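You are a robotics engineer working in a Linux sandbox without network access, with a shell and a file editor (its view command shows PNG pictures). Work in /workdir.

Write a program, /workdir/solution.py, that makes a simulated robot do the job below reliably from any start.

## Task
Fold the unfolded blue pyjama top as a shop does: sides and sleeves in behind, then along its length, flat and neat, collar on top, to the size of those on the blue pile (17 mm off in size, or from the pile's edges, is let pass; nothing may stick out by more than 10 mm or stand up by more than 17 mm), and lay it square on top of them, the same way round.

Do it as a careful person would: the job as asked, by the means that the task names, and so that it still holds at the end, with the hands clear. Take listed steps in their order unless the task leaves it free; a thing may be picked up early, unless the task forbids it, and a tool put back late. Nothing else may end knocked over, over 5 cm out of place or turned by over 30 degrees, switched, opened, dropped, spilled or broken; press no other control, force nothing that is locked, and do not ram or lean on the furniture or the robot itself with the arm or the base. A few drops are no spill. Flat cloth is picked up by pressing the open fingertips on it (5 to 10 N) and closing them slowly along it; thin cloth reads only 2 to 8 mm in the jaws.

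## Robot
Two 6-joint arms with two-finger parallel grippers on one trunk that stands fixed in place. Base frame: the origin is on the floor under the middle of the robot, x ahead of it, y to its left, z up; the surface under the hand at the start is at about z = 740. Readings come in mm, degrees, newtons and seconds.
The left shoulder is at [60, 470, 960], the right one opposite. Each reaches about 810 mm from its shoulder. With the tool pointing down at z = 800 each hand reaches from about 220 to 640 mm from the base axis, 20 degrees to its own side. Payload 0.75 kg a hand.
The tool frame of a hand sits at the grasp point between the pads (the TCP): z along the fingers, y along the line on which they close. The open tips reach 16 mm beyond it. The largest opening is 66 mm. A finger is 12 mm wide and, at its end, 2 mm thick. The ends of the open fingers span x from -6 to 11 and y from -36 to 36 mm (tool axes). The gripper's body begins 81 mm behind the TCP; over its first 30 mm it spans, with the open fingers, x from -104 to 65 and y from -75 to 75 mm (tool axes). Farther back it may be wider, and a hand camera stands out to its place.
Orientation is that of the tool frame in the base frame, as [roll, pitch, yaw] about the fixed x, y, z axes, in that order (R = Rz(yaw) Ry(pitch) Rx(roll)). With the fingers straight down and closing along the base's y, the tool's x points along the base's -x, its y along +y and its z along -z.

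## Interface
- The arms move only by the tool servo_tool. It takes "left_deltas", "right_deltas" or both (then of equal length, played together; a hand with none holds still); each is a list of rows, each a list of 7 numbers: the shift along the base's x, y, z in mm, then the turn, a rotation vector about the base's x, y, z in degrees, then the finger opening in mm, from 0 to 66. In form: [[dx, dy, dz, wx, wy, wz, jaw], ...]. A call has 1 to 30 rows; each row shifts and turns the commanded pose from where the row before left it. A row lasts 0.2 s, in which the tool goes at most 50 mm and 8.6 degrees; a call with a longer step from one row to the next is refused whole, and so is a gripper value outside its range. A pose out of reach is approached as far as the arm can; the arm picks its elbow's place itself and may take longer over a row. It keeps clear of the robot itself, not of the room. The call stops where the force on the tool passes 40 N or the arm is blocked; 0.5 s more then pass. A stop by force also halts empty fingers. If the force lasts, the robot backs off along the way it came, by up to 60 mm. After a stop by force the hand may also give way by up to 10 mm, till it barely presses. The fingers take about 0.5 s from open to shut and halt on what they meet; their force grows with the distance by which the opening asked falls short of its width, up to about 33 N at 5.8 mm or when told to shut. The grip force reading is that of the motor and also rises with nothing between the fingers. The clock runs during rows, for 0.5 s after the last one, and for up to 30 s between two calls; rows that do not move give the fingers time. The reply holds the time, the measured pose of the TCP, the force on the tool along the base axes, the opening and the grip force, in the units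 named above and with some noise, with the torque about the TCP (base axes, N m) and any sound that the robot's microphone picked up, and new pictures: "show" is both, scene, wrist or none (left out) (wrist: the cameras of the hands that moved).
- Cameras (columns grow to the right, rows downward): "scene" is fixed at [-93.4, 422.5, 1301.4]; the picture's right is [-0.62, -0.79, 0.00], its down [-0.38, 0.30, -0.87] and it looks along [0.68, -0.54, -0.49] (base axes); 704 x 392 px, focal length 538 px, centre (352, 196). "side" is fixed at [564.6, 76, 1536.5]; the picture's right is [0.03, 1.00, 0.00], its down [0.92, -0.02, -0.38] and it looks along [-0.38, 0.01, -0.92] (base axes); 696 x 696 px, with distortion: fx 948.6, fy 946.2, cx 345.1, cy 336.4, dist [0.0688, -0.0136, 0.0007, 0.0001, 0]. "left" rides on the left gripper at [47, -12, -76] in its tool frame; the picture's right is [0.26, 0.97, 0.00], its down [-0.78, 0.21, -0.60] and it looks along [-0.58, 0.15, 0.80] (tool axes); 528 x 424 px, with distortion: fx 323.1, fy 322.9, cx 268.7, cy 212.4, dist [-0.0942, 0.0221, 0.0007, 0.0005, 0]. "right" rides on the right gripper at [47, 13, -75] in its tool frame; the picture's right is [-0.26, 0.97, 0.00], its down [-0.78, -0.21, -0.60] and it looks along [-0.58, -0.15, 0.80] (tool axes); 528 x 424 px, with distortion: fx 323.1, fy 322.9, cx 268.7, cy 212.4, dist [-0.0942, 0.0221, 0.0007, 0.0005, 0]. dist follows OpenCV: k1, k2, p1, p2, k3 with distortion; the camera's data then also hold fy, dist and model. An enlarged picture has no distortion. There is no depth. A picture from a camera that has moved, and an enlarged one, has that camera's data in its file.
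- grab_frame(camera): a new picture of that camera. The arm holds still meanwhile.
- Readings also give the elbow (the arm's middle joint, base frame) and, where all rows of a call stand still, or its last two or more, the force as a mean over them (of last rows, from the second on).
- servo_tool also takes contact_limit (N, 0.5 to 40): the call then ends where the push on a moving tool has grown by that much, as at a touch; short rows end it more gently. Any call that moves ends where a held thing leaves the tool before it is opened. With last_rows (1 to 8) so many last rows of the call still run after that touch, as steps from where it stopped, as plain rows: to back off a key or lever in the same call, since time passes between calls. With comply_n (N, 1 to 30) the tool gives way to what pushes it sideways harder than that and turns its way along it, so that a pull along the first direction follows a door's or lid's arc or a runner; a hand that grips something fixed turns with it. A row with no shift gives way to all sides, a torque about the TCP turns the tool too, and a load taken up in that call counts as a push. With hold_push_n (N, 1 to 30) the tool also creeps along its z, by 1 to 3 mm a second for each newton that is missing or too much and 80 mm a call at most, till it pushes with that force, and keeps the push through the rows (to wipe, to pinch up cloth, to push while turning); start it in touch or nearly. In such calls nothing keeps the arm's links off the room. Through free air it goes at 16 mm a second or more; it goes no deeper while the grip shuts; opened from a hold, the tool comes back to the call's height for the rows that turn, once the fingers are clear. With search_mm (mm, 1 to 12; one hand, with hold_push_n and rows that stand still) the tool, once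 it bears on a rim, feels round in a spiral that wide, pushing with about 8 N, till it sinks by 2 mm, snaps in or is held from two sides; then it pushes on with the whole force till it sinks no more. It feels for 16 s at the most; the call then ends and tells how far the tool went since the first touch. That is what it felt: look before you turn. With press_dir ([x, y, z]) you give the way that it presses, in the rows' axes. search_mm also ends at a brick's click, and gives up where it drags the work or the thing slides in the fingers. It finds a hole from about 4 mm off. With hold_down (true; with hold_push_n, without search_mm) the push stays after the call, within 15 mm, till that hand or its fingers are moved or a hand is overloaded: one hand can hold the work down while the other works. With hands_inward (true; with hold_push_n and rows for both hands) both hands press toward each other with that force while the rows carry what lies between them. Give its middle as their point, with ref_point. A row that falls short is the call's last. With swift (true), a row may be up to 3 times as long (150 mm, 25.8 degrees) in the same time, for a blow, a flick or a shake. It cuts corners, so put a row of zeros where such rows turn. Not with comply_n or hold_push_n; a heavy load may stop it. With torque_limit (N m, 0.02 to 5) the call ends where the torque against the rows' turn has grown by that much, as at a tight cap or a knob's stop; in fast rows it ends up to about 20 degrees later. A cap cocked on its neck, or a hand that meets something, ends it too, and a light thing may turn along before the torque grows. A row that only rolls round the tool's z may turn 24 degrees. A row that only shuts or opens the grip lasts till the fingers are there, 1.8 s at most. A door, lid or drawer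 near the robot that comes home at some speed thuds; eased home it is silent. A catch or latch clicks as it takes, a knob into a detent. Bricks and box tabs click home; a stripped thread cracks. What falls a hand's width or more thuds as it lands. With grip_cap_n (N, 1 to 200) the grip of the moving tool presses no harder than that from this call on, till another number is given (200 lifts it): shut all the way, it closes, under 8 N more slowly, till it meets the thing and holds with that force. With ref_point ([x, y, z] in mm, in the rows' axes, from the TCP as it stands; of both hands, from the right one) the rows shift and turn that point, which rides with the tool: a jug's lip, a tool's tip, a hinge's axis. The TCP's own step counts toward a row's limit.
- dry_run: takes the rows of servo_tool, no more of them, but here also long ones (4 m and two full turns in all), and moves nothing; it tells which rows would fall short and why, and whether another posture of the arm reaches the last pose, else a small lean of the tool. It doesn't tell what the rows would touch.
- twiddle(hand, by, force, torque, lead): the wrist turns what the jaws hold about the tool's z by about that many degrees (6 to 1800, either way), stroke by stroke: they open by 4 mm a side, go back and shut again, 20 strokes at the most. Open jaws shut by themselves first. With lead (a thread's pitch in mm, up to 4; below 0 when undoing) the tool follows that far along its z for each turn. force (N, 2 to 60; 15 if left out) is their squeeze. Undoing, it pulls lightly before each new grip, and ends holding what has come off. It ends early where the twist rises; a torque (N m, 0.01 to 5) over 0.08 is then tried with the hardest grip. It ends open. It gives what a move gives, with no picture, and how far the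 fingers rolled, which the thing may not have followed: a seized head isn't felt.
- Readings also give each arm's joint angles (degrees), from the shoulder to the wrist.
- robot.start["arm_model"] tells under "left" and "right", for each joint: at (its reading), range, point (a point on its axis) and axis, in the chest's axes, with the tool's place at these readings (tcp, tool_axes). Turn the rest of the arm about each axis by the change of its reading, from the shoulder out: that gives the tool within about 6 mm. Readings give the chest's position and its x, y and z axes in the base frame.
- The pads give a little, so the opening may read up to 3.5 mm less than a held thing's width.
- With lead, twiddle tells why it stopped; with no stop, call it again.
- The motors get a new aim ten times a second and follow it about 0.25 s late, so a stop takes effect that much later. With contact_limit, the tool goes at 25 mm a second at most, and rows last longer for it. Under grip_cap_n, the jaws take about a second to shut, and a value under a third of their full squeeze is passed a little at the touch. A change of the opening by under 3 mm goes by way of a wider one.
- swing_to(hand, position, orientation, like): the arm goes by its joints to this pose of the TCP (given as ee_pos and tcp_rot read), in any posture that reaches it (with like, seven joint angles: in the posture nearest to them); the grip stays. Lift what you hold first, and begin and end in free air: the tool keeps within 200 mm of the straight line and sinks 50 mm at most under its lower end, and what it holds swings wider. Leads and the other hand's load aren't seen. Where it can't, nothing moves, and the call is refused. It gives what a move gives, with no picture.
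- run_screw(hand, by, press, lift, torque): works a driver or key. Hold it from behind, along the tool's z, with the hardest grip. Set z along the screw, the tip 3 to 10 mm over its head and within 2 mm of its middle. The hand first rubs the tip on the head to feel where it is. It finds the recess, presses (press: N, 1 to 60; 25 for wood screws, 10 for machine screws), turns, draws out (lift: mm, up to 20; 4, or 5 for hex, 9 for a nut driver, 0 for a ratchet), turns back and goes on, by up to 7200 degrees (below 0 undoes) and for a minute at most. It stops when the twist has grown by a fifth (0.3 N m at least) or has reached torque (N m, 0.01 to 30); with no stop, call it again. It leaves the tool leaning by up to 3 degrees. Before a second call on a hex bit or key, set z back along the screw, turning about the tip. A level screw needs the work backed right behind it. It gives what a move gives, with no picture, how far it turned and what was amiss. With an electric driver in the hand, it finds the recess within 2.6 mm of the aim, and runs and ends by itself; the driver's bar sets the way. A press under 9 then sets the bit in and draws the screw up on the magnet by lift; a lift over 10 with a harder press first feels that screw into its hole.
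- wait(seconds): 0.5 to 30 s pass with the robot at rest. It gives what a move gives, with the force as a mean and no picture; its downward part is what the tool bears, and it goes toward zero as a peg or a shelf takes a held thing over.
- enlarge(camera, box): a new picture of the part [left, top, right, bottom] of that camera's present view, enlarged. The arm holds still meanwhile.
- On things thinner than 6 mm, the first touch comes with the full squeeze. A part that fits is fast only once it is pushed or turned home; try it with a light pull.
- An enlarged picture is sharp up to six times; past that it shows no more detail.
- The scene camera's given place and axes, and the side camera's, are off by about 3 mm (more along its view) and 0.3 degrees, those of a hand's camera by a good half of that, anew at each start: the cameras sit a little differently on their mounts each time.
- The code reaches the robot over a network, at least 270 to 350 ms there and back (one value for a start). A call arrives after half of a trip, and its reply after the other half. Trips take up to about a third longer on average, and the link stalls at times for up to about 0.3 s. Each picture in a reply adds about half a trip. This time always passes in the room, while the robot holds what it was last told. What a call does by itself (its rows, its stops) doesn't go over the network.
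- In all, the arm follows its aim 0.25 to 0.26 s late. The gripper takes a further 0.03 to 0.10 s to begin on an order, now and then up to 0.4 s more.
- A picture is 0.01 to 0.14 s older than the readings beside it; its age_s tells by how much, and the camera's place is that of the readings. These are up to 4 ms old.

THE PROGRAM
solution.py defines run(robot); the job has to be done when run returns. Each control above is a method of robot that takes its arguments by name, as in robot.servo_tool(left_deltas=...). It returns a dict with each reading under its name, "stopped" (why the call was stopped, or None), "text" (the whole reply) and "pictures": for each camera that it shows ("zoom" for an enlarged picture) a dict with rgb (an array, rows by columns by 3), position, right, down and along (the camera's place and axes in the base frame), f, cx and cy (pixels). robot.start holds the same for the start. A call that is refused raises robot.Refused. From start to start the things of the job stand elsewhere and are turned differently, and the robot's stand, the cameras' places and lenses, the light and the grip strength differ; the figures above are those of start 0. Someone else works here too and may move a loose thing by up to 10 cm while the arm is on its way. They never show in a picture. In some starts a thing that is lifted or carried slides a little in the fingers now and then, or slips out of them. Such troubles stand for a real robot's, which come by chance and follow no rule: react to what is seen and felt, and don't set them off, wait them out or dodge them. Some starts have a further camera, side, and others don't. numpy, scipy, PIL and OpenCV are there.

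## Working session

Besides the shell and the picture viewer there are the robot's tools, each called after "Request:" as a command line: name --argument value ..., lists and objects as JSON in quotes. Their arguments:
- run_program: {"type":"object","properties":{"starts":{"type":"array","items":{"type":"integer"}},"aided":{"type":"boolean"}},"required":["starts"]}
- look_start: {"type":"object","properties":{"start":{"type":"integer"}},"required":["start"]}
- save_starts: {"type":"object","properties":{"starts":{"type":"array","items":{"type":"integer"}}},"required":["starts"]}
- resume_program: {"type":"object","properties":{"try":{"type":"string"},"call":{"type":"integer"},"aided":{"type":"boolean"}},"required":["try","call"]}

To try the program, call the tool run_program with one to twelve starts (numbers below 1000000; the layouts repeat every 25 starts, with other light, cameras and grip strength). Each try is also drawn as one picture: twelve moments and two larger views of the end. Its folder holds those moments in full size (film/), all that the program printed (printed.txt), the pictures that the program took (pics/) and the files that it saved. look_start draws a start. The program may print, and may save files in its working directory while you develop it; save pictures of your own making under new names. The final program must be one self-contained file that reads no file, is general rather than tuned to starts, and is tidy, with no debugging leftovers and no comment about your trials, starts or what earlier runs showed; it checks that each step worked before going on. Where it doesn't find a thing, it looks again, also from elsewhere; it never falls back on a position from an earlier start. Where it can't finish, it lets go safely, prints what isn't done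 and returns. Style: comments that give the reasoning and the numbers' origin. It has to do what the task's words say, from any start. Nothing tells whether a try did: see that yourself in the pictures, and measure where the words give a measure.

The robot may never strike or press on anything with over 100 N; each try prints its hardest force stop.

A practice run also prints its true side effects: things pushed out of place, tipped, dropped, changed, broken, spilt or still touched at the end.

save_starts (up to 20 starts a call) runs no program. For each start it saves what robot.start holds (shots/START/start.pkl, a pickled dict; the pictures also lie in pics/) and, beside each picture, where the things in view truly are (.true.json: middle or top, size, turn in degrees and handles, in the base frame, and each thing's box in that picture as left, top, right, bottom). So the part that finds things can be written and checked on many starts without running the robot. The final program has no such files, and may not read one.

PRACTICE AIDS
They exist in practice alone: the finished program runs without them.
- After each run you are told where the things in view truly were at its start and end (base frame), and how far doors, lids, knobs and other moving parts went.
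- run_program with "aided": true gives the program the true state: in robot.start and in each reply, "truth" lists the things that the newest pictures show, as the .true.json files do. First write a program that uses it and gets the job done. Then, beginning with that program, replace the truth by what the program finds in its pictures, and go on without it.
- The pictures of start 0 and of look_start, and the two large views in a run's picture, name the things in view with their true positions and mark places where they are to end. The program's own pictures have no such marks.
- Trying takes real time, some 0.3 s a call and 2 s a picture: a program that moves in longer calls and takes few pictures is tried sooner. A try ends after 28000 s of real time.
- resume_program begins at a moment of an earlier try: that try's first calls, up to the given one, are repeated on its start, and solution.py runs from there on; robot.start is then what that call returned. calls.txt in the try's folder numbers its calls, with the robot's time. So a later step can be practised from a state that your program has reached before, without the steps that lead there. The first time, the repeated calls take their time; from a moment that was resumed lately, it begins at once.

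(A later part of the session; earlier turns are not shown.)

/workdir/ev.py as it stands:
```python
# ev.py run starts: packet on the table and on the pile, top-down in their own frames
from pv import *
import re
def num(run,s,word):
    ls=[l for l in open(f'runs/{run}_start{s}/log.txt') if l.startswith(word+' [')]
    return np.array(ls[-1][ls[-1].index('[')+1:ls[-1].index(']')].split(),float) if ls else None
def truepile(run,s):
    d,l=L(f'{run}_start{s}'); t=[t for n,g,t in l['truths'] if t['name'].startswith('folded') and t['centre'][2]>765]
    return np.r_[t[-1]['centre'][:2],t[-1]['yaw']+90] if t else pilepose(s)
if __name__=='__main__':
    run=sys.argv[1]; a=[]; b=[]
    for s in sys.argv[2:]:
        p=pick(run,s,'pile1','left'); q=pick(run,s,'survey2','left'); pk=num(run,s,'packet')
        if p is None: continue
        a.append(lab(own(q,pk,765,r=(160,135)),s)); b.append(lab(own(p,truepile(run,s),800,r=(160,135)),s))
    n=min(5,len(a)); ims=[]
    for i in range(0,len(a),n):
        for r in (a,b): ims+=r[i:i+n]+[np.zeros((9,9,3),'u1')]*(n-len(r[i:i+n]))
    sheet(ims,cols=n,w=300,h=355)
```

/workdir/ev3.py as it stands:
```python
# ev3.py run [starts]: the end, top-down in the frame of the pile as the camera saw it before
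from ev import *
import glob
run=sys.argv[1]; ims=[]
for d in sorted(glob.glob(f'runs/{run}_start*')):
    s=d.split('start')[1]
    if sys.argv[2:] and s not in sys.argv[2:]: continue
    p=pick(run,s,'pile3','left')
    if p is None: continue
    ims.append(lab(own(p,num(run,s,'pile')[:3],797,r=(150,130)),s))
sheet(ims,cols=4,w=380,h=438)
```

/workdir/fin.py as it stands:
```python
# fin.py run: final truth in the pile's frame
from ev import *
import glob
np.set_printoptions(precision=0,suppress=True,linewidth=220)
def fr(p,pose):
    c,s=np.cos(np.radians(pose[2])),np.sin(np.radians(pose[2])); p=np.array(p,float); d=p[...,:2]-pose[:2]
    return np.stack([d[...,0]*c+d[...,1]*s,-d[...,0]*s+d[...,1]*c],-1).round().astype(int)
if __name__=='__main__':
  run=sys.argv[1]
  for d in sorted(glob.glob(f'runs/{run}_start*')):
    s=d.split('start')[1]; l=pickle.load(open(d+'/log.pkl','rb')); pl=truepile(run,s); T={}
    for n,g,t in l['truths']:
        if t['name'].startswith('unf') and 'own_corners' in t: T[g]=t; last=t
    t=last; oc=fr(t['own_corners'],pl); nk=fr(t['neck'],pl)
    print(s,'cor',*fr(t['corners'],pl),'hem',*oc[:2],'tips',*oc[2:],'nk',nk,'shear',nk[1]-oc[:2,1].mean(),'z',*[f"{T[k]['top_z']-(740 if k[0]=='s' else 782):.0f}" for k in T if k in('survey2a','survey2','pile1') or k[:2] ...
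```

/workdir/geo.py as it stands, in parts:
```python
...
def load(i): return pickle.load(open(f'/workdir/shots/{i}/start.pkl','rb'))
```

Request:
run_program --starts '[725,726,727,729,730,731,734,735,737,740,741,747]' --aided true

```text
start 725: the program ran to its end; ended at 155 s after 63 calls; force stops 0; side effects: none; picture: runs/028_start725/film.png
truly, at the start (base frame, mm): unfolded blue pyjama top middle [436.0, 49.0, 742.0], its own corners (two of the hem, then the upper outer ends) [[648.0, 240.0, 742.0], [684.0, -91.0, 742.0], [349.0, -214.0, 743.0], [295.0, 288.0, 743.0]], the middle of its top edge [234.0, 27.0, 742.0], 100% lying open; folded blue pyjama top middle [361.0, 475.0, 771.0], turned -84.0 degrees; folded blue pyjama top middle [361.0, 482.0, 750.0], turned -87.0 degrees
truly, at the end (base frame, mm): unfolded blue pyjama top middle [352.0, 475.0, 794.0], its own corners (two of the hem, then the upper outer ends) [[420.0, 552.0, 783.0], [445.0, 401.0, 787.0], [387.0, 525.0, 795.0], [389.0, 443.0, 787.0]], the middle of its top edge [459.0, 489.0, 783.0], 30% lying open; folded blue pyjama top middle [361.0, 475.0, 771.0], turned -84.0 degrees; folded blue pyjama top middle [361.0, 482.0, 750.0], turned -87.0 degrees; parcel leaflet middle [641.0, 520.0, 873.0], turned 90.0 degrees
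truly, parts that move: small brown box left top flap turns from 90 (shut) to 0 (open) degrees: 0 at the start, 0 to 0 on the way, 0 at the end; small brown box front top flap turns from 90 (shut) to 0 (open) degrees: 0 at the start, 0 to 0 on the way, 0 at the end; small brown box back top flap turns from 90 (shut) to 0 (open) degrees: 0 at the start, 0 to 0 on the way, 0 at the end; small brown box right top flap turns from 90 (shut) to 0 (open) degrees: -0 at the start, -0 to -0 on the way, -0 at the end; small brown box left wall turns from 90 (shut) to 0 (open) degrees: 2 at the start, 2 to 2 on the way, 2 at the end; small brown box back wall turns from 90 (shut) to 0 (open) degrees: 178 at the start, 178 to 178 on the way, 178 at the end; small brown box left bottom flap turns from 90 (shut) to 0 (open) degrees: 0 at the start, 0 to 0 on the way, 0 at the end; small brown box back bottom flap turns from 90 (shut) to 0 (open) degrees: 0 at the start, 0 to 0 on the way, 0 at the end
The folded top lies on the pile: it measures 221 by 198 mm, its edges within 6 mm of the pile's.

start 726: the program ran to its end; ended at 159 s after 63 calls; force stops 0; side effects: none; picture: runs/028_start726/film.png
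truly, at the start (base frame, mm): unfolded blue pyjama top middle [436.0, -69.0, 742.0], its own corners (two of the hem, then the upper outer ends) [[628.0, 142.0, 742.0], [697.0, -184.0, 742.0], [376.0, -339.0, 743.0], [273.0, 154.0, 742.0]], the middle of its top edge [238.0, -110.0, 742.0], 100% lying open; folded blue pyjama top middle [328.0, 397.0, 771.0], turned -67.0 degrees; folded blue pyjama top middle [325.0, 400.0, 750.0], turned -70.0 degrees; parcel leaflet middle [591.0, 420.0, 873.0], turned 90.0 degrees
truly, at the end (base frame, mm): unfolded blue pyjama top middle [316.0, 394.0, 795.0], its own corners (two of the hem, then the upper outer ends) [[357.0, 471.0, 784.0], [430.0, 352.0, 792.0], [330.0, 457.0, 803.0], [358.0, 363.0, 788.0]], the middle of its top edge [411.0, 431.0, 783.0], 26% lying open; folded blue pyjama top middle [328.0, 397.0, 771.0], turned -67.0 degrees; folded blue pyjama top middle [325.0, 400.0, 750.0], turned -70.0 degrees; parcel leaflet middle [591.0, 420.0, 873.0], turned 90.0 degrees
truly, parts that move: small brown box back top flap turns from 90 (shut) to 0 (open) degrees: 0 at the start, 0 to 0 on the way, 0 at the end; small brown box right top flap turns from 90 (shut) to 0 (open) degrees: -0 at the start, -0 to -0 on the way, -0 at the end; small brown box left top flap turns from 90 (shut) to 0 (open) degrees: 0 at the start, 0 to 0 on the way, 0 at the end; small brown box front top flap turns from 90 (shut) to 0 (open) degrees: 0 at the start, 0 to 0 on the way, 0 at the end; small brown box left wall turns from 90 (shut) to 0 (open) degrees: 2 at the start, 2 to 2 on the way, 2 at the end; small brown box back wall turns from 90 (shut) to 0 (open) degrees: 178 at the start, 178 to 178 on the way, 178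 at the end; small brown box left bottom flap turns from 90 (shut) to 0 (open) degrees: 0 at the start, 0 to 0 on the way, 0 at the end; small brown box back bottom flap turns from 90 (shut) to 0 (open) degrees: 0 at the start, 0 to 0 on the way, 0 at the end
The folded top lies on the pile: it measures 215 by 186 mm, its edges within 9 mm of the pile's.

start 727: the program ran to its end; ended at 154 s after 63 calls; force stops 0; side effects: none; picture: runs/028_start727/film.png
truly, at the start (base frame, mm): unfolded blue pyjama top middle [437.0, -27.0, 742.0], its own corners (two of the hem, then the upper outer ends) [[647.0, 166.0, 742.0], [687.0, -164.0, 742.0], [354.0, -291.0, 743.0], [292.0, 210.0, 743.0]], the middle of its top edge [236.0, -52.0, 742.0], 100% lying open; folded blue pyjama top middle [332.0, 406.0, 771.0], turned -115.0 degrees; folded blue pyjama top middle [330.0, 415.0, 750.0], turned -118.0 degrees
truly, at the end (base frame, mm): unfolded blue pyjama top middle [327.0, 412.0, 794.0], its own corners (two of the hem, then the upper outer ends) [[428.0, 437.0, 788.0], [362.0, 295.0, 787.0], [387.0, 431.0, 797.0], [334.0, 360.0, 787.0]], the middle of its top edge [427.0, 375.0, 783.0], 29% lying open; folded blue pyjama top middle [332.0, 406.0, 771.0], turned -115.0 degrees; folded blue pyjama top middle [330.0, 415.0, 750.0], turned -118.0 degrees; parcel leaflet middle [591.0, 470.0, 873.0], turned 90.0 degrees
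truly, parts that move: small brown box back top flap turns from 90 (shut) to 0 (open) degrees: 0 at the start, 0 to 0 on the way, 0 at the end; small brown box right top flap turns from 90 (shut) to 0 (open) degrees: -0 at the start, -0 to -0 on the way, -0 at the end; small brown box front top flap turns from 90 (shut) to 0 (open) degrees: 0 at the start, 0 to 0 on the way, 0 at the end; small brown box left top flap turns from 90 (shut) to 0 (open) degrees: 0 at the start, 0 to 0 on the way, 0 at the end; small brown box left wall turns from 90 (shut) to 0 (open) degrees: 2 at the start, 2 to 2 on the way, 2 at the end; small brown box back wall turns from 90 (shut) to 0 (open) degrees: 178 at the start, 178 to 178 on the way, 178 at the end; small brown box back bottom flap turns from 90 (shut) to 0 (open) degrees: 0 at the start, 0 to 0 on the way, 0 at the end; small brown box left bottom flap turns from 90 (shut) to 0 (open) degrees: 0 at the start, 0 to 0 on the way, 0 at the end
The folded top lies on the pile: it measures 222 by 197 mm, its edges within 8 mm of the pile's.

start 729: the program ran to its end; ended at 155 s after 63 calls; force stops 0; side effects: none; picture: runs/028_start729/film.png
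truly, at the start (base frame, mm): unfolded blue pyjama top middle [414.0, -56.0, 742.0], its own corners (two of the hem, then the upper outer ends) [[601.0, 160.0, 742.0], [678.0, -164.0, 742.0], [362.0, -327.0, 743.0], [244.0, 163.0, 742.0]], the middle of its top edge [217.0, -103.0, 742.0], 100% lying open; folded blue pyjama top middle [335.0, 398.0, 771.0], turned -77.0 degrees; folded blue pyjama top middle [334.0, 407.0, 750.0], turned -80.0 degrees; parcel leaflet middle [591.0, 470.0, 873.0], turned 90.0 degrees
truly, at the end (base frame, mm): unfolded blue pyjama top middle [323.0, 398.0, 794.0], its own corners (two of the hem, then the upper outer ends) [[384.0, 492.0, 787.0], [430.0, 343.0, 787.0], [346.0, 448.0, 795.0], [357.0, 351.0, 795.0]], the middle of its top edge [428.0, 424.0, 783.0], 27% lying open; folded blue pyjama top middle [335.0, 398.0, 771.0], turned -77.0 degrees; folded blue pyjama top middle [334.0, 407.0, 750.0], turned -80.0 degrees; parcel leaflet middle [591.0, 470.0, 873.0], turned 90.0 degrees
truly, parts that move: small brown box back top flap turns from 90 (shut) to 0 (open) degrees: 0 at the start, 0 to 0 on the way, 0 at the end; small brown box right top flap turns from 90 (shut) to 0 (open) degrees: -0 at the start, -0 to -0 on the way, -0 at the end; small brown box front top flap turns from 90 (shut) to 0 (open) degrees: 0 at the start, 0 to 0 on the way, 0 at the end; small brown box left top flap turns from 90 (shut) to 0 (open) degrees: 0 at the start, 0 to 0 on the way, 0 at the end; small brown box left wall turns from 90 (shut) to 0 (open) degrees: 2 at the start, 2 to 2 on the way, 2 at the end; small brown box back wall turns from 90 (shut) to 0 (open) degrees: 178 at the start, 178 to 178 on the way, 178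 at the end; small brown box left bottom flap turns from 90 (shut) to 0 (open) degrees: 0 at the start, 0 to 0 on the way, 0 at the end; small brown box back bottom flap turns from 90 (shut) to 0 (open) degrees: 0 at the start, 0 to 0 on the way, 0 at the end
The folded top lies on the pile: it measures 222 by 186 mm, its edges within 4 mm of the pile's.

start 730: the program ran to its end; ended at 157 s after 63 calls; force stops 0; side effects: none; picture: runs/028_start730/film.png
truly, at the start (base frame, mm): unfolded blue pyjama top middle [416.0, -10.0, 742.0], its own corners (two of the hem, then the upper outer ends) [[628.0, 181.0, 742.0], [664.0, -150.0, 742.0], [331.0, -272.0, 742.0], [275.0, 229.0, 743.0]], the middle of its top edge [214.0, -32.0, 742.0], 100% lying open; folded blue pyjama top middle [323.0, 401.0, 771.0], turned -70.0 degrees; folded blue pyjama top middle [321.0, 405.0, 750.0], turned -73.0 degrees; parcel leaflet middle [591.0, 470.0, 873.0], turned 90.0 degrees
truly, at the end (base frame, mm): unfolded blue pyjama top middle [307.0, 396.0, 794.0], its own corners (two of the hem, then the upper outer ends) [[367.0, 484.0, 783.0], [419.0, 345.0, 787.0], [325.0, 450.0, 794.0], [351.0, 357.0, 791.0]], the middle of its top edge [404.0, 428.0, 783.0], 27% lying open; folded blue pyjama top middle [323.0, 401.0, 771.0], turned -70.0 degrees; folded blue pyjama top middle [321.0, 405.0, 750.0], turned -73.0 degrees; parcel leaflet middle [591.0, 470.0, 873.0], turned 90.0 degrees
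truly, parts that move: small brown box back top flap turns from 90 (shut) to 0 (open) degrees: 0 at the start, 0 to 0 on the way, 0 at the end; small brown box right top flap turns from 90 (shut) to 0 (open) degrees: -0 at the start, -0 to -0 on the way, -0 at the end; small brown box front top flap turns from 90 (shut) to 0 (open) degrees: 0 at the start, 0 to 0 on the way, 0 at the end; small brown box left top flap turns from 90 (shut) to 0 (open) degrees: 0 at the start, 0 to 0 on the way, 0 at the end; small brown box back wall turns from 90 (shut) to 0 (open) degrees: 178 at the start, 178 to 178 on the way, 178 at the end; small brown box left wall turns from 90 (shut) to 0 (open) degrees: 2 at the start, 2 to 2 on the way, 2 at the end; small brown box back bottom flap turns from 90 (shut) to 0 (open) degrees: 0 at the start, 0 to 0 on the way, 0 at the end
The folded top lies on the pile: it measures 223 by 190 mm, its edges within 8 mm of the pile's.

start 731: the program ran to its end; ended at 151 s after 63 calls; force stops 0; side effects: none; picture: runs/028_start731/film.png
truly, at the start (base frame, mm): unfolded blue pyjama top middle [432.0, -68.0, 742.0], its own corners (two of the hem, then the upper outer ends) [[646.0, 121.0, 742.0], [679.0, -210.0, 742.0], [343.0, -330.0, 743.0], [292.0, 172.0, 743.0]], the middle of its top edge [230.0, -88.0, 742.0], 100% lying open; folded blue pyjama top middle [356.0, 394.0, 771.0], turned -96.0 degrees
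truly, at the end (base frame, mm): unfolded blue pyjama top middle [343.0, 402.0, 794.0], its own corners (two of the hem, then the upper outer ends) [[432.0, 465.0, 787.0], [421.0, 312.0, 786.0], [389.0, 447.0, 797.0], [370.0, 350.0, 793.0]], the middle of its top edge [451.0, 396.0, 783.0], 27% lying open; folded blue pyjama top middle [356.0, 394.0, 771.0], turned -96.0 degrees; folded blue pyjama top middle [354.0, 392.0, 750.0], turned -99.0 degrees; parcel leaflet middle [641.0, 420.0, 873.0], turned 90.0 degrees
truly, parts that move: small brown box left top flap turns from 90 (shut) to 0 (open) degrees: 0 at the start, 0 to 0 on the way, 0 at the end; small brown box front top flap turns from 90 (shut) to 0 (open) degrees: 0 at the start, 0 to 0 on the way, 0 at the end; small brown box back top flap turns from 90 (shut) to 0 (open) degrees: 0 at the start, 0 to 0 on the way, 0 at the end; small brown box back wall turns from 90 (shut) to 0 (open) degrees: 178 at the start, 178 to 178 on the way, 178 at the end; small brown box left wall turns from 90 (shut) to 0 (open) degrees: 2 at the start, 2 to 2 on the way, 2 at the end; small brown box back bottom flap turns from 90 (shut) to 0 (open) degrees: 0 at the start, 0 to 0 on the way, 0 at the end; small brown box left bottom flap turns from 90 (shut) to 0 (open) degrees: 0 at the start, 0 to 0 on the way, 0 at the end
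The folded top lies on the pile: it measures 223 by 188 mm, its edges within 6 mm of the pile's.

start 734: the program ran to its end; ended at 153 s after 63 calls; force stops 0; side effects: none; picture: runs/028_start734/film.png
truly, at the start (base frame, mm): unfolded blue pyjama top middle [420.0, -13.0, 742.0], its own corners (two of the hem, then the upper outer ends) [[630.0, 180.0, 742.0], [669.0, -151.0, 742.0], [336.0, -277.0, 743.0], [276.0, 224.0, 743.0]], the middle of its top edge [219.0, -37.0, 742.0], 100% lying open; folded blue pyjama top middle [333.0, 405.0, 771.0], turned -71.0 degrees; folded blue pyjama top middle [331.0, 411.0, 750.0], turned -74.0 degrees
truly, at the end (base frame, mm): unfolded blue pyjama top middle [318.0, 407.0, 794.0], its own corners (two of the hem, then the upper outer ends) [[365.0, 512.0, 787.0], [431.0, 366.0, 788.0], [331.0, 469.0, 800.0], [363.0, 363.0, 796.0]], the middle of its top edge [420.0, 446.0, 783.0], 27% lying open; folded blue pyjama top middle [333.0, 405.0, 771.0], turned -71.0 degrees; folded blue pyjama top middle [331.0, 411.0, 750.0], turned -74.0 degrees; parcel leaflet middle [591.0, 470.0, 873.0], turned 90.0 degrees
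truly, parts that move: small brown box back top flap turns from 90 (shut) to 0 (open) degrees: 0 at the start, 0 to 0 on the way, 0 at the end; small brown box right top flap turns from 90 (shut) to 0 (open) degrees: -0 at the start, -0 to -0 on the way, -0 at the end; small brown box front top flap turns from 90 (shut) to 0 (open) degrees: 0 at the start, 0 to 0 on the way, 0 at the end; small brown box left top flap turns from 90 (shut) to 0 (open) degrees: 0 at the start, 0 to 0 on the way, 0 at the end; small brown box left wall turns from 90 (shut) to 0 (open) degrees: 2 at the start, 2 to 2 on the way, 2 at the end; small brown box back wall turns from 90 (shut) to 0 (open) degrees: 178 at the start, 178 to 178 on the way, 178 at the end; small brown box back bottom flap turns from 90 (shut) to 0 (open) degrees: 0 at the start, 0 to 0 on the way, 0 at the end; small brown box left bottom flap turns from 90 (shut) to 0 (open) degrees: 0 at the start, 0 to 0 on the way, 0 at the end
The folded top lies on the pile: it measures 222 by 181 mm, its edges within 4 mm of the pile's.

start 735: the program ran to its end; ended at 157 s after 63 calls; force stops 0; side effects: none; picture: runs/028_start735/film.png
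truly, at the start (base frame, mm): unfolded blue pyjama top middle [407.0, -57.0, 742.0], its own corners (two of the hem, then the upper outer ends) [[639.0, 109.0, 742.0], [638.0, -224.0, 742.0], [291.0, -309.0, 743.0], [293.0, 195.0, 743.0]], the middle of its top edge [204.0, -57.0, 742.0], 100% lying open; folded blue pyjama top middle [343.0, 382.0, 771.0], turned -89.0 degrees; folded blue pyjama top middle [342.0, 385.0, 750.0], turned -92.0 degrees
truly, at the end (base frame, mm): unfolded blue pyjama top middle [329.0, 390.0, 793.0], its own corners (two of the hem, then the upper outer ends) [[413.0, 462.0, 784.0], [412.0, 306.0, 787.0], [374.0, 432.0, 797.0], [353.0, 354.0, 786.0]], the middle of its top edge [439.0, 378.0, 783.0], 28% lying open; folded blue pyjama top middle [343.0, 382.0, 771.0], turned -89.0 degrees; folded blue pyjama top middle [342.0, 385.0, 750.0], turned -92.0 degrees; parcel leaflet middle [591.0, 470.0, 873.0], turned 90.0 degrees
truly, parts that move: small brown box back top flap turns from 90 (shut) to 0 (open) degrees: 0 at the start, 0 to 0 on the way, 0 at the end; small brown box right top flap turns from 90 (shut) to 0 (open) degrees: -0 at the start, -0 to -0 on the way, -0 at the end; small brown box front top flap turns from 90 (shut) to 0 (open) degrees: 0 at the start, 0 to 0 on the way, 0 at the end; small brown box left top flap turns from 90 (shut) to 0 (open) degrees: 0 at the start, 0 to 0 on the way, 0 at the end; small brown box back wall turns from 90 (shut) to 0 (open) degrees: 178 at the start, 178 to 178 on the way, 178 at the end; small brown box left wall turns from 90 (shut) to 0 (open) degrees: 2 at the start, 2 to 2 on the way, 2 at the end; small brown box back bottom flap turns from 90 (shut)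 to 0 (open) degrees: 0 at the start, 0 to 0 on the way, 0 at the end; small brown box left bottom flap turns from 90 (shut) to 0 (open) degrees: 0 at the start, 0 to 0 on the way, 0 at the end
The folded top lies on the pile: it measures 225 by 190 mm, its edges within 13 mm of the pile's.

start 737: the program ran to its end; ended at 156 s after 63 calls; force stops 0; side effects: none; picture: runs/028_start737/film.png
truly, at the start (base frame, mm): unfolded blue pyjama top middle [409.0, -23.0, 742.0], its own corners (two of the hem, then the upper outer ends) [[626.0, 163.0, 742.0], [654.0, -169.0, 742.0], [315.0, -284.0, 743.0], [273.0, 219.0, 743.0]], the middle of its top edge [207.0, -40.0, 742.0], 100% lying open; folded blue pyjama top middle [327.0, 446.0, 771.0], turned -105.0 degrees; folded blue pyjama top middle [325.0, 448.0, 750.0], turned -107.0 degrees
truly, at the end (base frame, mm): unfolded blue pyjama top middle [320.0, 453.0, 794.0], its own corners (two of the hem, then the upper outer ends) [[414.0, 498.0, 785.0], [378.0, 356.0, 787.0], [374.0, 490.0, 796.0], [336.0, 410.0, 786.0]], the middle of its top edge [425.0, 425.0, 783.0], 28% lying open; folded blue pyjama top middle [327.0, 446.0, 771.0], turned -105.0 degrees; folded blue pyjama top middle [325.0, 448.0, 750.0], turned -107.0 degrees; parcel leaflet middle [591.0, 470.0, 873.0], turned 90.0 degrees
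truly, parts that move: small brown box back top flap turns from 90 (shut) to 0 (open) degrees: 0 at the start, 0 to 0 on the way, 0 at the end; small brown box right top flap turns from 90 (shut) to 0 (open) degrees: -0 at the start, -0 to -0 on the way, -0 at the end; small brown box front top flap turns from 90 (shut) to 0 (open) degrees: 0 at the start, 0 to 0 on the way, 0 at the end; small brown box back wall turns from 90 (shut) to 0 (open) degrees: 178 at the start, 178 to 178 on the way, 178 at the end; small brown box left top flap turns from 90 (shut) to 0 (open) degrees: 0 at the start, 0 to 0 on the way, 0 at the end; small brown box left wall turns from 90 (shut) to 0 (open) degrees: 2 at the start, 2 to 2 on the way, 2 at the end; small brown box back bottom flap turns from 90 (shut) to 0 (open) degrees: 0 at the start, 0 to 0 on the way, 0 at the end
The folded top lies on the pile: it measures 223 by 194 mm, its edges within 8 mm of the pile's.

start 740: the program ran to its end; ended at 150 s after 63 calls; force stops 0; side effects: none; picture: runs/028_start740/film.png
truly, at the start (base frame, mm): unfolded blue pyjama top middle [429.0, -21.0, 742.0], its own corners (two of the hem, then the upper outer ends) [[633.0, 179.0, 742.0], [683.0, -150.0, 742.0], [354.0, -288.0, 743.0], [277.0, 211.0, 743.0]], the middle of its top edge [228.0, -52.0, 742.0], 100% lying open; folded blue pyjama top middle [330.0, 440.0, 771.0], turned -83.0 degrees; folded blue pyjama top middle [330.0, 447.0, 750.0], turned -85.0 degrees
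truly, at the end (base frame, mm): unfolded blue pyjama top middle [318.0, 434.0, 793.0], its own corners (two of the hem, then the upper outer ends) [[386.0, 505.0, 783.0], [408.0, 357.0, 786.0], [363.0, 476.0, 796.0], [350.0, 400.0, 787.0]], the middle of its top edge [425.0, 453.0, 783.0], 29% lying open; folded blue pyjama top middle [330.0, 440.0, 771.0], turned -83.0 degrees; folded blue pyjama top middle [330.0, 447.0, 750.0], turned -85.0 degrees; parcel leaflet middle [591.0, 470.0, 873.0], turned 90.0 degrees
truly, parts that move: small brown box back top flap turns from 90 (shut) to 0 (open) degrees: 0 at the start, 0 to 0 on the way, 0 at the end; small brown box right top flap turns from 90 (shut) to 0 (open) degrees: -0 at the start, -0 to -0 on the way, -0 at the end; small brown box front top flap turns from 90 (shut) to 0 (open) degrees: 0 at the start, 0 to 0 on the way, 0 at the end; small brown box left top flap turns from 90 (shut) to 0 (open) degrees: 0 at the start, 0 to 0 on the way, 0 at the end; small brown box back wall turns from 90 (shut) to 0 (open) degrees: 178 at the start, 178 to 178 on the way, 178 at the end; small brown box left wall turns from 90 (shut) to 0 (open) degrees: 2 at the start, 2 to 2 on the way, 2 at the end; small brown box back bottom flap turns from 90 (shut) to 0 (open) degrees: 0 at the start, 0 to 0 on the way, 0 at the end; small brown box left bottom flap turns from 90 (shut) to 0 (open) degrees: 0 at the start, 0 to 0 on the way, 0 at the end
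The folded top lies on the pile: it measures 222 by 201 mm, its edges within 14 mm of the pile's.

start 741: the program ran to its end; ended at 155 s after 63 calls; force stops 0; side effects: none; picture: runs/028_start741/film.png
truly, at the start (base frame, mm): unfolded blue pyjama top middle [432.0, 18.0, 742.0], its own corners (two of the hem, then the upper outer ends) [[633.0, 220.0, 742.0], [688.0, -109.0, 742.0], [360.0, -250.0, 743.0], [278.0, 248.0, 743.0]], the middle of its top edge [232.0, -15.0, 742.0], 100% lying open; folded blue pyjama top middle [329.0, 463.0, 771.0], turned -109.0 degrees; parcel leaflet middle [592.0, 520.0, 873.0], turned 90.0 degrees; folded blue pyjama top middle [327.0, 468.0, 750.0], turned -111.0 degrees; pink baby slipper middle [815.0, 364.0, 763.0], turned -86.0 degrees
truly, at the end (base frame, mm): unfolded blue pyjama top middle [320.0, 471.0, 794.0], its own corners (two of the hem, then the upper outer ends) [[405.0, 490.0, 785.0], [370.0, 365.0, 787.0], [376.0, 500.0, 800.0], [328.0, 419.0, 787.0]], the middle of its top edge [418.0, 438.0, 783.0], 28% lying open; folded blue pyjama top middle [329.0, 463.0, 771.0], turned -109.0 degrees; folded blue pyjama top middle [327.0, 468.0, 750.0], turned -111.0 degrees; parcel leaflet middle [592.0, 520.0, 873.0], turned 90.0 degrees
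truly, parts that move: small brown box back top flap turns from 90 (shut) to 0 (open) degrees: 0 at the start, 0 to 0 on the way, 0 at the end; small brown box front top flap turns from 90 (shut) to 0 (open) degrees: 0 at the start, 0 to 0 on the way, 0 at the end; small brown box right top flap turns from 90 (shut) to 0 (open) degrees: -0 at the start, -0 to -0 on the way, -0 at the end; small brown box left top flap turns from 90 (shut) to 0 (open) degrees: 0 at the start, 0 to 0 on the way, 0 at the end; small brown box back wall turns from 90 (shut) to 0 (open) degrees: 178 at the start, 178 to 178 on the way, 178 at the end; small brown box left wall turns from 90 (shut) to 0 (open) degrees: 2 at the start, 2 to 2 on the way, 2 at the end; small brown box back bottom flap turns from 90 (shut) to 0 (open) degrees: 0 at the start, 0 to 0 on the way, 0 at the end; small brown box left bottom flap turns from 90 (shut) to 0 (open) degrees: 0 at the start, 0 to 0 on the way, 0 at the end
The folded top lies on the pile: it measures 218 by 193 mm, its edges within 9 mm of the pile's.

start 747: the program ran to its end; ended at 159 s after 63 calls; force stops 0; side effects: none; picture: runs/028_start747/film.png
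truly, at the start (base frame, mm): unfolded blue pyjama top middle [413.0, -42.0, 742.0], its own corners (two of the hem, then the upper outer ends) [[635.0, 138.0, 742.0], [653.0, -195.0, 742.0], [312.0, -300.0, 743.0], [285.0, 204.0, 743.0]], the middle of its top edge [210.0, -53.0, 742.0], 100% lying open; folded blue pyjama top middle [337.0, 385.0, 771.0], turned -84.0 degrees; folded blue pyjama top middle [337.0, 392.0, 750.0], turned -86.0 degrees
truly, at the end (base frame, mm): unfolded blue pyjama top middle [332.0, 385.0, 795.0], its own corners (two of the hem, then the upper outer ends) [[402.0, 454.0, 784.0], [424.0, 312.0, 790.0], [372.0, 444.0, 801.0], [360.0, 346.0, 786.0]], the middle of its top edge [441.0, 402.0, 783.0], 27% lying open; folded blue pyjama top middle [337.0, 385.0, 771.0], turned -84.0 degrees; folded blue pyjama top middle [337.0, 392.0, 750.0], turned -86.0 degrees; parcel leaflet middle [591.0, 470.0, 873.0], turned 90.0 degrees
truly, parts that move: small brown box back top flap turns from 90 (shut) to 0 (open) degrees: 0 at the start, 0 to 0 on the way, 0 at the end; small brown box right top flap turns from 90 (shut) to 0 (open) degrees: -0 at the start, -0 to -0 on the way, -0 at the end; small brown box front top flap turns from 90 (shut) to 0 (open) degrees: 0 at the start, 0 to 0 on the way, 0 at the end; small brown box left top flap turns from 90 (shut) to 0 (open) degrees: 0 at the start, 0 to 0 on the way, 0 at the end; small brown box back wall turns from 90 (shut) to 0 (open) degrees: 178 at the start, 178 to 178 on the way, 178 at the end; small brown box left wall turns from 90 (shut) to 0 (open) degrees: 2 at the start, 2 to 2 on the way, 2 at the end; small brown box back bottom flap turns from 90 (shut)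 to 0 (open) degrees: 0 at the start, 0 to 0 on the way, 0 at the end; small brown box left bottom flap turns from 90 (shut) to 0 (open) degrees: 0 at the start, 0 to 0 on the way, 0 at the end
The folded top lies on the pile: it measures 226 by 186 mm, its edges within 4 mm of the pile's.
```

```bash
cd /workdir && ls -d runs/028* | wc -l && python3 t_rot.py 028 | cut -c1-200 && python3 fin.py 028 && python3 st.py 028 | cut -c1-150 && python3 ev3.py 028
```

```text
12
725 pile   6.0 pk  -1.2 227x198 gap  6.5 | hem0  -1.3 bring    8.7 end   3.4 | sides0   1.0 end   1.0 | placed [ 0.5 -0.1  0.9] mid [-10  -6]
726 pile  23.0 pk  -1.8 219x190 gap  4.9 | hem0  -3.1 bring    1.5 end   8.5 | sides0  -0.3 end  -0.5 | placed [-2.1  2.5 -0.2] mid [-12  -8]
727 pile -25.0 pk  -2.0 227x198 gap  6.1 | hem0  -0.1 bring   26.2 end   0.1 | sides0  -0.3 end  -0.2 | placed [ 2.   1.4 -1.2] mid [-12  -6]
729 pile  13.0 pk   0.4 221x187 gap  6.1 | hem0   2.5 bring   10.2 end   4.2 | sides0   1.7 end   0.0 | placed [-1.4  1.8  0.6] mid [-1 -3]
730 pile  20.0 pk   0.3 225x192 gap  6.4 | hem0   2.2 bring    4.9 end   0.5 | sides0   0.5 end  -3.4 | placed [-6.6 -0.6 -1.4] mid [-17   2]
731 pile  -6.0 pk  -2.9 222x188 gap  6.5 | hem0   2.9 bring   13.3 end   1.9 | sides0   2.0 end   0.5 | placed [-3.6  5.3  0.6] mid [-7  4]
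734 pile  19.0 pk  -2.6 223x185 gap  6.7 | hem0   1.5 bring    5.9 end   5.3 | sides0   1.7 end   1.8 | placed [-2.8  3.9  2.3] mid [-7 -4]
735 pile   1.0 pk  -0.3 226x191 gap  8.7 | hem0  -0.4 bring   13.5 end  -1.4 | sides0   1.4 end  -4.6 | placed [-3.8  5.7 -3.9] mid [-6 -3]
737 pile -15.0 pk  -0.7 227x194 gap  8.4 | hem0  -2.6 bring   18.3 end   0.8 | sides0   1.4 end  -1.2 | placed [1.3 4.6 0.6] mid [-9 -9]
740 pile   7.0 pk   0.5 225x194 gap  6.2 | hem0  -2.0 bring    7.1 end   1.5 | sides0   1.8 end  -1.1 | placed [-3.1 -6.5 -1.2] mid [-11  -4]
741 pile -19.0 pk  -0.6 227x198 gap  7.5 | hem0  -3.0 bring   19.0 end   3.4 | sides0   0.3 end  -1.4 | placed [-3.6  4.2 -1.7] mid [-8  0]
747 pile   6.0 pk  -0.5 226x187 gap  5.5 | hem0  -1.8 bring   15.1 end   2.8 | sides0   0.5 end   1.9 | placed [ 3.4 -0.3  2.4] mid [-10  -1]
rot v u pileyaw pkyaw L W gap hem0 bring hemend s0 send px py
[ -0.18   1.82  -1.65   2.5   -0.95 224.58 191.74   6.62  -0.43  11.97   2.58   0.97  -0.6  336.17 416.  ]
[ 1.72  3.28  2.78 15.15  1.11  2.41  4.46  1.05  2.12  6.7   2.55  0.76  1.85 11.18 30.14]
[[ 1.   -0.05  0.49  0.26 -0.36 -0.18 -0.49 -0.45  0.13 -0.17  0.52  0.18  0.9   0.18  0.01]
 [-0.05  1.   -0.06 -0.28 -0.5  -0.09 -0.18  0.5   0.15  0.29  0.02  0.03 -0.12  0.17 -0.22]
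 [ 0.49 -0.06  1.   -0.36 -0.14  0.33  0.11 -0.18 -0.38  0.51  0.04 -0.24  0.58  0.15  0.1 ]]
v~W [ 2.19 -0.13] resid sd 3.22
v~W,gap [ 5.04 -0.25  1.84] resid sd 2.63
v~W,gap,yaw [ 5.13 -0.4   1.44 -0.09] resid sd 2.44
u~yaw,L [-1.45 -0.05  0.19] resid sd 2.56
rot~yaw,gap,W [-0.5  -0.03 -0.68 -0.2 ] resid sd 1.36
725 cor [-110  -91] [100 -88] [ 89 100] [-104   94] hem [67 70] [ 76 -82] tips [31 47] [ 25 -35] nk [99  4] shear 10.0 z 38 39 37 37 32 32
726 cor [-111  -83] [ 89 -88] [82 94] [-103   95] hem [56 57] [ 76 -81] tips [25 54] [ 14 -43] nk [90 -1] shear 11.0 z 41 44 42 38 38 38
727 cor [ 99 -87] [93 99] [-102   99] [-111  -87] hem [74 69] [ 74 -88] tips [39 46] [ 21 -41] nk [99 12] shear 21.5 z 36 39 35 34 34 34
729 cor [-112  -87] [ 95 -87] [89 89] [-106   88] hem [69 81] [ 80 -75] tips [22 46] [ 11 -51] nk [96  4] shear 1.0 z 40 41 36 35 33 33
730 cor [-122  -86] [  78 -100] [83 92] [-103   98] hem [70 63] [ 71 -85] tips [19 45] [ 11 -51] nk [85 -2] shear 9.0 z 39 40 37 37 36 36
731 cor [ 91 -81] [ 86 102] [-105   93] [-116  -85] hem [68 79] [ 73 -75] tips [27 56] [ 19 -42] nk [94 12] shear 10.0 z 40 39 34 34 34 34
734 cor [-113  -88] [ 96 -72] [87 94] [-108   89] hem [65 91] [ 80 -69] tips [19 61] [ 15 -49] nk [96 10] shear -1.0 z 40 40 37 34 34 34
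735 cor [ 87 -96] [96 88] [-104  109] [-121  -79] hem [71 79] [ 68 -77] tips [32 49] [ 10 -28] nk [96 -6] shear -7.0 z 38 40 36 35 33 33
737 cor [ 83 -94] [92 98] [-100   96] [-105  -89] hem [71 73] [ 73 -74] tips [34 55] [ 18 -32] nk [100   5] shear 5.5 z 42 41 38 35 34 34
740 cor [-116  -92] [  91 -103] [87 97] [-105   92] hem [64 58] [ 67 -92] tips [37 32] [ 15 -42] nk [96  1] shear 18.0 z 43 37 32 30 30 30
741 cor [ 95 -87] [95 90] [-103  103] [-105  -82] hem [63 50] [ 71 -79] tips [32 50] [ 13 -42] nk [92  5] shear 19.5 z 38 38 36 36 36 36
747 cor [-105  -88] [102 -88] [ 88 100] [-103   86] hem [72 62] [ 79 -82] tips [41 55] [ 19 -41] nk [105   6] shear 16.0 z 39 39 39 38 38 38
725 g 2.7,2.3 3.4,3.4 7.2 6.5 | st [-1 97 86 91 74 84 91] | pk 227x198 nk 26,-9 top 778 | pl [0 0 1 221 198] top 821 0819 1819 2814 pile 0
726 g 2.1,2.4 4.2,2.8 6.3 4.9 | st [-1 104 89 95 76 83 94] | pk 219x190 nk 15,-14 top 781 | pl [-2 2 0 215 186] top 826 0824 1820 2820 pile 0
727 g 2.6,1.9 2.9,3.8 6.7 6.1 | st [-1 89 84 91 90 89 94] | pk 227x198 nk 28,-2 top 776 | pl [2 1 -1 222 198] top 821 0817 1816 2816 pile 0
729 g 2.2,2.6 3.2,3.5 6.7 6.1 | st [0 87 82 91 92 86 91] | pk 221x187 nk 20,-13 top 780 | pl [-1 2 1 222 186] top 823 0818 1817 2815 pile 0
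730 g 2.2,1.6 4.2,4.0 7.2 6.4 | st [-1 88 85 92 89 89 93] | pk 225x192 nk 18,-11 top 779 | pl [-7 -1 -1 223 190] top 822 0819 1819 2818 pile 0
731 g 2.6,2.6 3.2,3.7 7.0 6.5 | st [-1 87 84 89 84 89 93] | pk 222x188 nk 21,-1 top 780 | pl [-4 5 1 223 188] top 821 0816 1816 2816 pile 0
734 g 2.6,1.9 4.1,3.7 7.4 6.7 | st [-1 92 83 86 92 92 88] | pk 223x185 nk 20,-7 top 780 | pl [-3 4 2 222 181] top 822 0819 1816 2816 pile 0
735 g 2.6,2.3 3.8,4.1 9.0 8.7 | st [-1 95 86 91 84 90 93] | pk 226x191 nk 24,-7 top 778 | pl [-4 6 -4 224 190] top 822 0818 1817 2815 pile 0
737 g 2.4,2.0 3.6,4.0 9.6 8.4 | st [-1 90 84 91 80 84 92] | pk 227x194 nk 29,-8 top 782 | pl [1 5 1 223 194] top 823 0820 1817 2816 pile 0
740 g 2.0,2.3 4.3,4.7 7.0 6.2 | st [0 96 90 94 81 82 93] | pk 225x194 nk 27,-7 top 783 | pl [-3 -6 -1 222 201] top 819 0814 1812 2812 pile 0
741 g 2.6,2.2 3.2,3.8 8.8 7.7 | st [-2 95 86 91 77 86 93] | pk 227x198 nk 22,-3 top 778 | pl [-4 4 -2 218 193] top 820 0818 1818 2818 pile 0
747 g 2.7,2.2 3.5,4.3 6.4 5.5 | st [-1 88 86 91 81 83 89] | pk 226x187 nk 27,-9 top 779 | pl [3 0 2 226 186] top 821 0821 1820 2820 pile 0
```

View /workdir/pics/a.png

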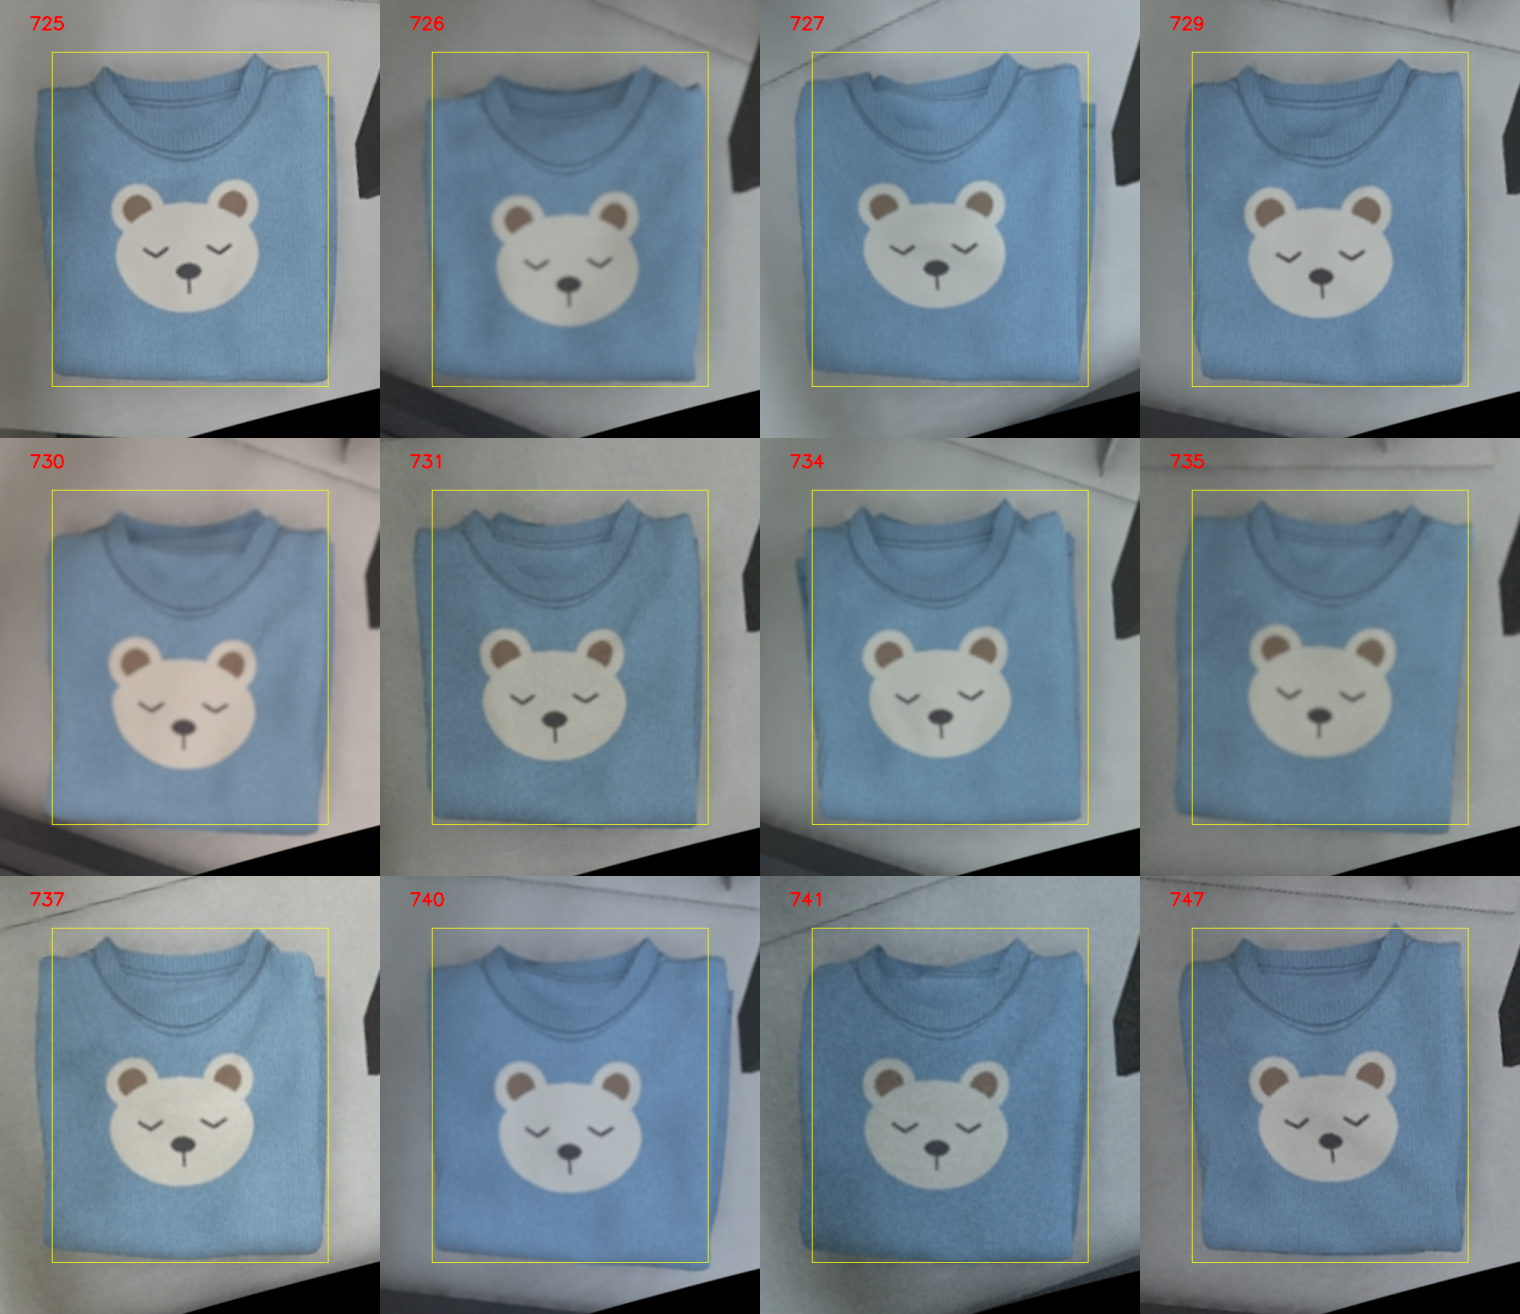

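```bash
cd /workdir && cat > t_shear.py <<'E'
from fin import *
import re
for run in sys.argv[1:]:
  for d in sorted(glob.glob(f'runs/{run}_start*')):
    s=d.split('start')[1]; l=pickle.load(open(d+'/log.pkl','rb')); pl=truepile(run,s); T={}
    for n,g,t in l['truths']:
        if t['name'].startswith('unf') and 'own_corners' in t: T[g]=t
    pk=num(run,s,'packet'); out=[]
    gap=re.findall(r'gap=([\d.]+)',[x for x in open(d+'/log.txt') if ' bring ' in x][-1])[0]
    for g,pose in (('survey2',pk),('hang',pk),('bring',pl),('pile1',pl),('pile3',pl)):
        t=T[g]; h=np.array(t['own_corners'])[:2]; nk=np.array(t['neck'])
        out.append(f"{g[:5]} w{np.linalg.norm(h[0]-h[1]):.0f} L{fr(h[0],pose)[1]} R{fr(h[1],pose)[1]} n{fr(nk,pose)[1]} z{h[0,2]-740:.0f},{h[1,2]-740:.0f}")
    print(s,gap,' | '.join(out))
E
python3 t_shear.py 026 028
```

```text
675 8.7 surve w155 L76 R-79 n-12 z6,5 | hang w148 L55 R-80 n-14 z66,5 | bring w144 L-133 R-263 n-196 z64,5 | pile1 w156 L87 R-70 n-3 z48,47 | pile3 w157 L88 R-70 n-3 z48,47
676 7.9 surve w157 L72 R-85 n-22 z6,6 | hang w153 L55 R-90 n-24 z53,6 | bring w149 L-138 R-279 n-214 z51,6 | pile1 w160 L80 R-80 n-7 z44,47 | pile3 w158 L79 R-78 n-7 z45,47
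677 8.4 surve w156 L82 R-73 n-9 z10,6 | hang w150 L49 R-76 n-15 z87,6 | bring w134 L-111 R-216 n-148 z74,6 | pile1 w157 L90 R-66 n4 z47,48 | pile3 w155 L88 R-66 n3 z47,48
679 8.3 surve w148 L79 R-69 n1 z8,5 | hang w143 L59 R-63 n1 z77,5 | bring w141 L-132 R-258 n-190 z66,5 | pile1 w143 L81 R-63 n12 z47,47 | pile3 w143 L81 R-63 n12 z47,47
680 6.6 surve w156 L86 R-70 n3 z6,5 | hang w144 L61 R-76 n-1 z46,5 | bring w143 L-143 R-281 n-207 z41,5 | pile1 w133 L47 R-86 n-10 z46,47 | pile3 w133 L47 R-86 n-12 z47,47
681 6.2 surve w153 L80 R-73 n-1 z6,7 | hang w148 L55 R-80 n-6 z66,6 | bring w144 L-137 R-267 n-186 z59,7 | pile1 w153 L69 R-84 n2 z47,46 | pile3 w153 L69 R-84 n2 z48,46
684 11.1 surve w150 L75 R-75 n-12 z10,9 | hang w139 L41 R-79 n-17 z75,7 | bring w144 L-141 R-266 n-204 z75,7 | pile1 w149 L91 R-58 n9 z46,47 | pile3 w148 L91 R-57 n9 z47,47
687 6.7 surve w151 L75 R-76 n-15 z10,5 | hang w149 L43 R-87 n-28 z76,5 | bring w145 L-124 R-247 n-179 z69,5 | pile1 w154 L80 R-74 n1 z47,47 | pile3 w154 L80 R-74 n0 z47,47
689 6.8 surve w157 L77 R-80 n-9 z6,6 | hang w153 L56 R-84 n-11 z68,6 | bring w151 L-138 R-279 n-200 z57,6 | pile1 w153 L72 R-81 n1 z47,47 | pile3 w153 L72 R-81 n1 z47,47
691 8.9 surve w152 L80 R-73 n-6 z6,5 | hang w146 L59 R-79 n-11 z54,5 | bring w133 L-122 R-239 n-165 z50,5 | pile1 w153 L77 R-76 n-4 z49,47 | pile3 w153 L77 R-76 n-5 z48,47
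693 10.0 surve w154 L82 R-72 n-3 z9,5 | hang w149 L51 R-77 n-18 z82,5 | bring w143 L-141 R-265 n-201 z76,5 | pile1 w155 L89 R-67 n0 z47,47 | pile3 w156 L90 R-67 n0 z47,47
697 9.7 surve w158 L83 R-75 n0 z9,6 | hang w149 L53 R-75 n-4 z83,6 | bring w148 L-135 R-268 n-193 z70,6 | pile1 w164 L87 R-77 n2 z47,48 | pile3 w162 L85 R-77 n1 z47,48
725 6.5 surve w160 L75 R-85 n-15 z6,5 | hang w156 L59 R-90 n-14 z46,5 | bring w155 L-130 R-278 n-198 z46,5 | pile1 w155 L73 R-82 n5 z43,47 | pile3 w153 L70 R-82 n4 z43,47
726 4.9 surve w154 L71 R-82 n-19 z6,13 | hang w148 L53 R-91 n-21 z47,13 | bring w149 L-146 R-293 n-222 z38,13 | pile1 w141 L57 R-81 n-2 z44,52 | pile3 w140 L57 R-81 n-1 z44,52
727 6.1 surve w160 L75 R-85 n-7 z5,6 | hang w155 L63 R-87 n-1 z44,6 | bring w151 L-99 R-231 n-144 z39,6 | pile1 w158 L70 R-88 n11 z47,47 | pile3 w157 L69 R-88 n12 z48,47
729 6.1 surve w157 L81 R-76 n-10 z8,6 | hang w149 L65 R-67 n5 z69,6 | bring w148 L-129 R-264 n-192 z62,6 | pile1 w158 L82 R-76 n3 z47,47 | pile3 w156 L81 R-75 n4 z47,47
730 6.4 surve w159 L88 R-71 n-2 z7,6 | hang w151 L73 R-71 n4 z42,6 | bring w152 L-138 R-287 n-212 z33,6 | pile1 w151 L65 R-85 n-4 z46,47 | pile3 w148 L63 R-85 n-2 z43,47
731 6.5 surve w155 L88 R-66 n9 z9,6 | hang w148 L65 R-67 n7 z70,5 | bring w146 L-128 R-258 n-181 z62,5 | pile1 w155 L81 R-75 n11 z47,46 | pile3 w153 L79 R-75 n12 z47,46
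734 6.7 surve w160 L80 R-80 n-7 z7,6 | hang w154 L59 R-79 n-3 z71,6 | bring w153 L-130 R-271 n-196 z63,6 | pile1 w162 L92 R-69 n11 z46,48 | pile3 w160 L91 R-69 n10 z47,48
735 8.7 surve w159 L78 R-81 n-9 z6,5 | hang w150 L61 R-81 n-8 z42,5 | bring w147 L-128 R-267 n-194 z38,5 | pile1 w155 L78 R-77 n-7 z43,47 | pile3 w156 L79 R-77 n-6 z44,47
737 8.4 surve w156 L68 R-88 n-17 z6,5 | hang w149 L54 R-88 n-12 z46,5 | bring w144 L-119 R-252 n-172 z37,5 | pile1 w147 L73 R-74 n6 z44,47 | pile3 w147 L73 R-74 n5 z45,47
740 6.2 surve w157 L76 R-81 n-9 z6,6 | hang w151 L64 R-80 n-3 z50,5 | bring w152 L-127 R-269 n-189 z55,5 | pile1 w150 L58 R-92 n1 z43,46 | pile3 w150 L58 R-92 n1 z43,46
741 7.5 surve w159 L78 R-81 n-5 z6,5 | hang w155 L69 R-82 n-2 z35,5 | bring w150 L-106 R-245 n-163 z35,5 | pile1 w135 L54 R-81 n4 z43,47 | pile3 w130 L50 R-79 n5 z45,47
747 5.5 surve w151 L73 R-78 n-12 z6,11 | hang w146 L60 R-80 n-7 z42,11 | bring w146 L-130 R-270 n-195 z34,11 | pile1 w149 L67 R-82 n7 z43,50 | pile3 w144 L62 R-82 n6 z44,50
```

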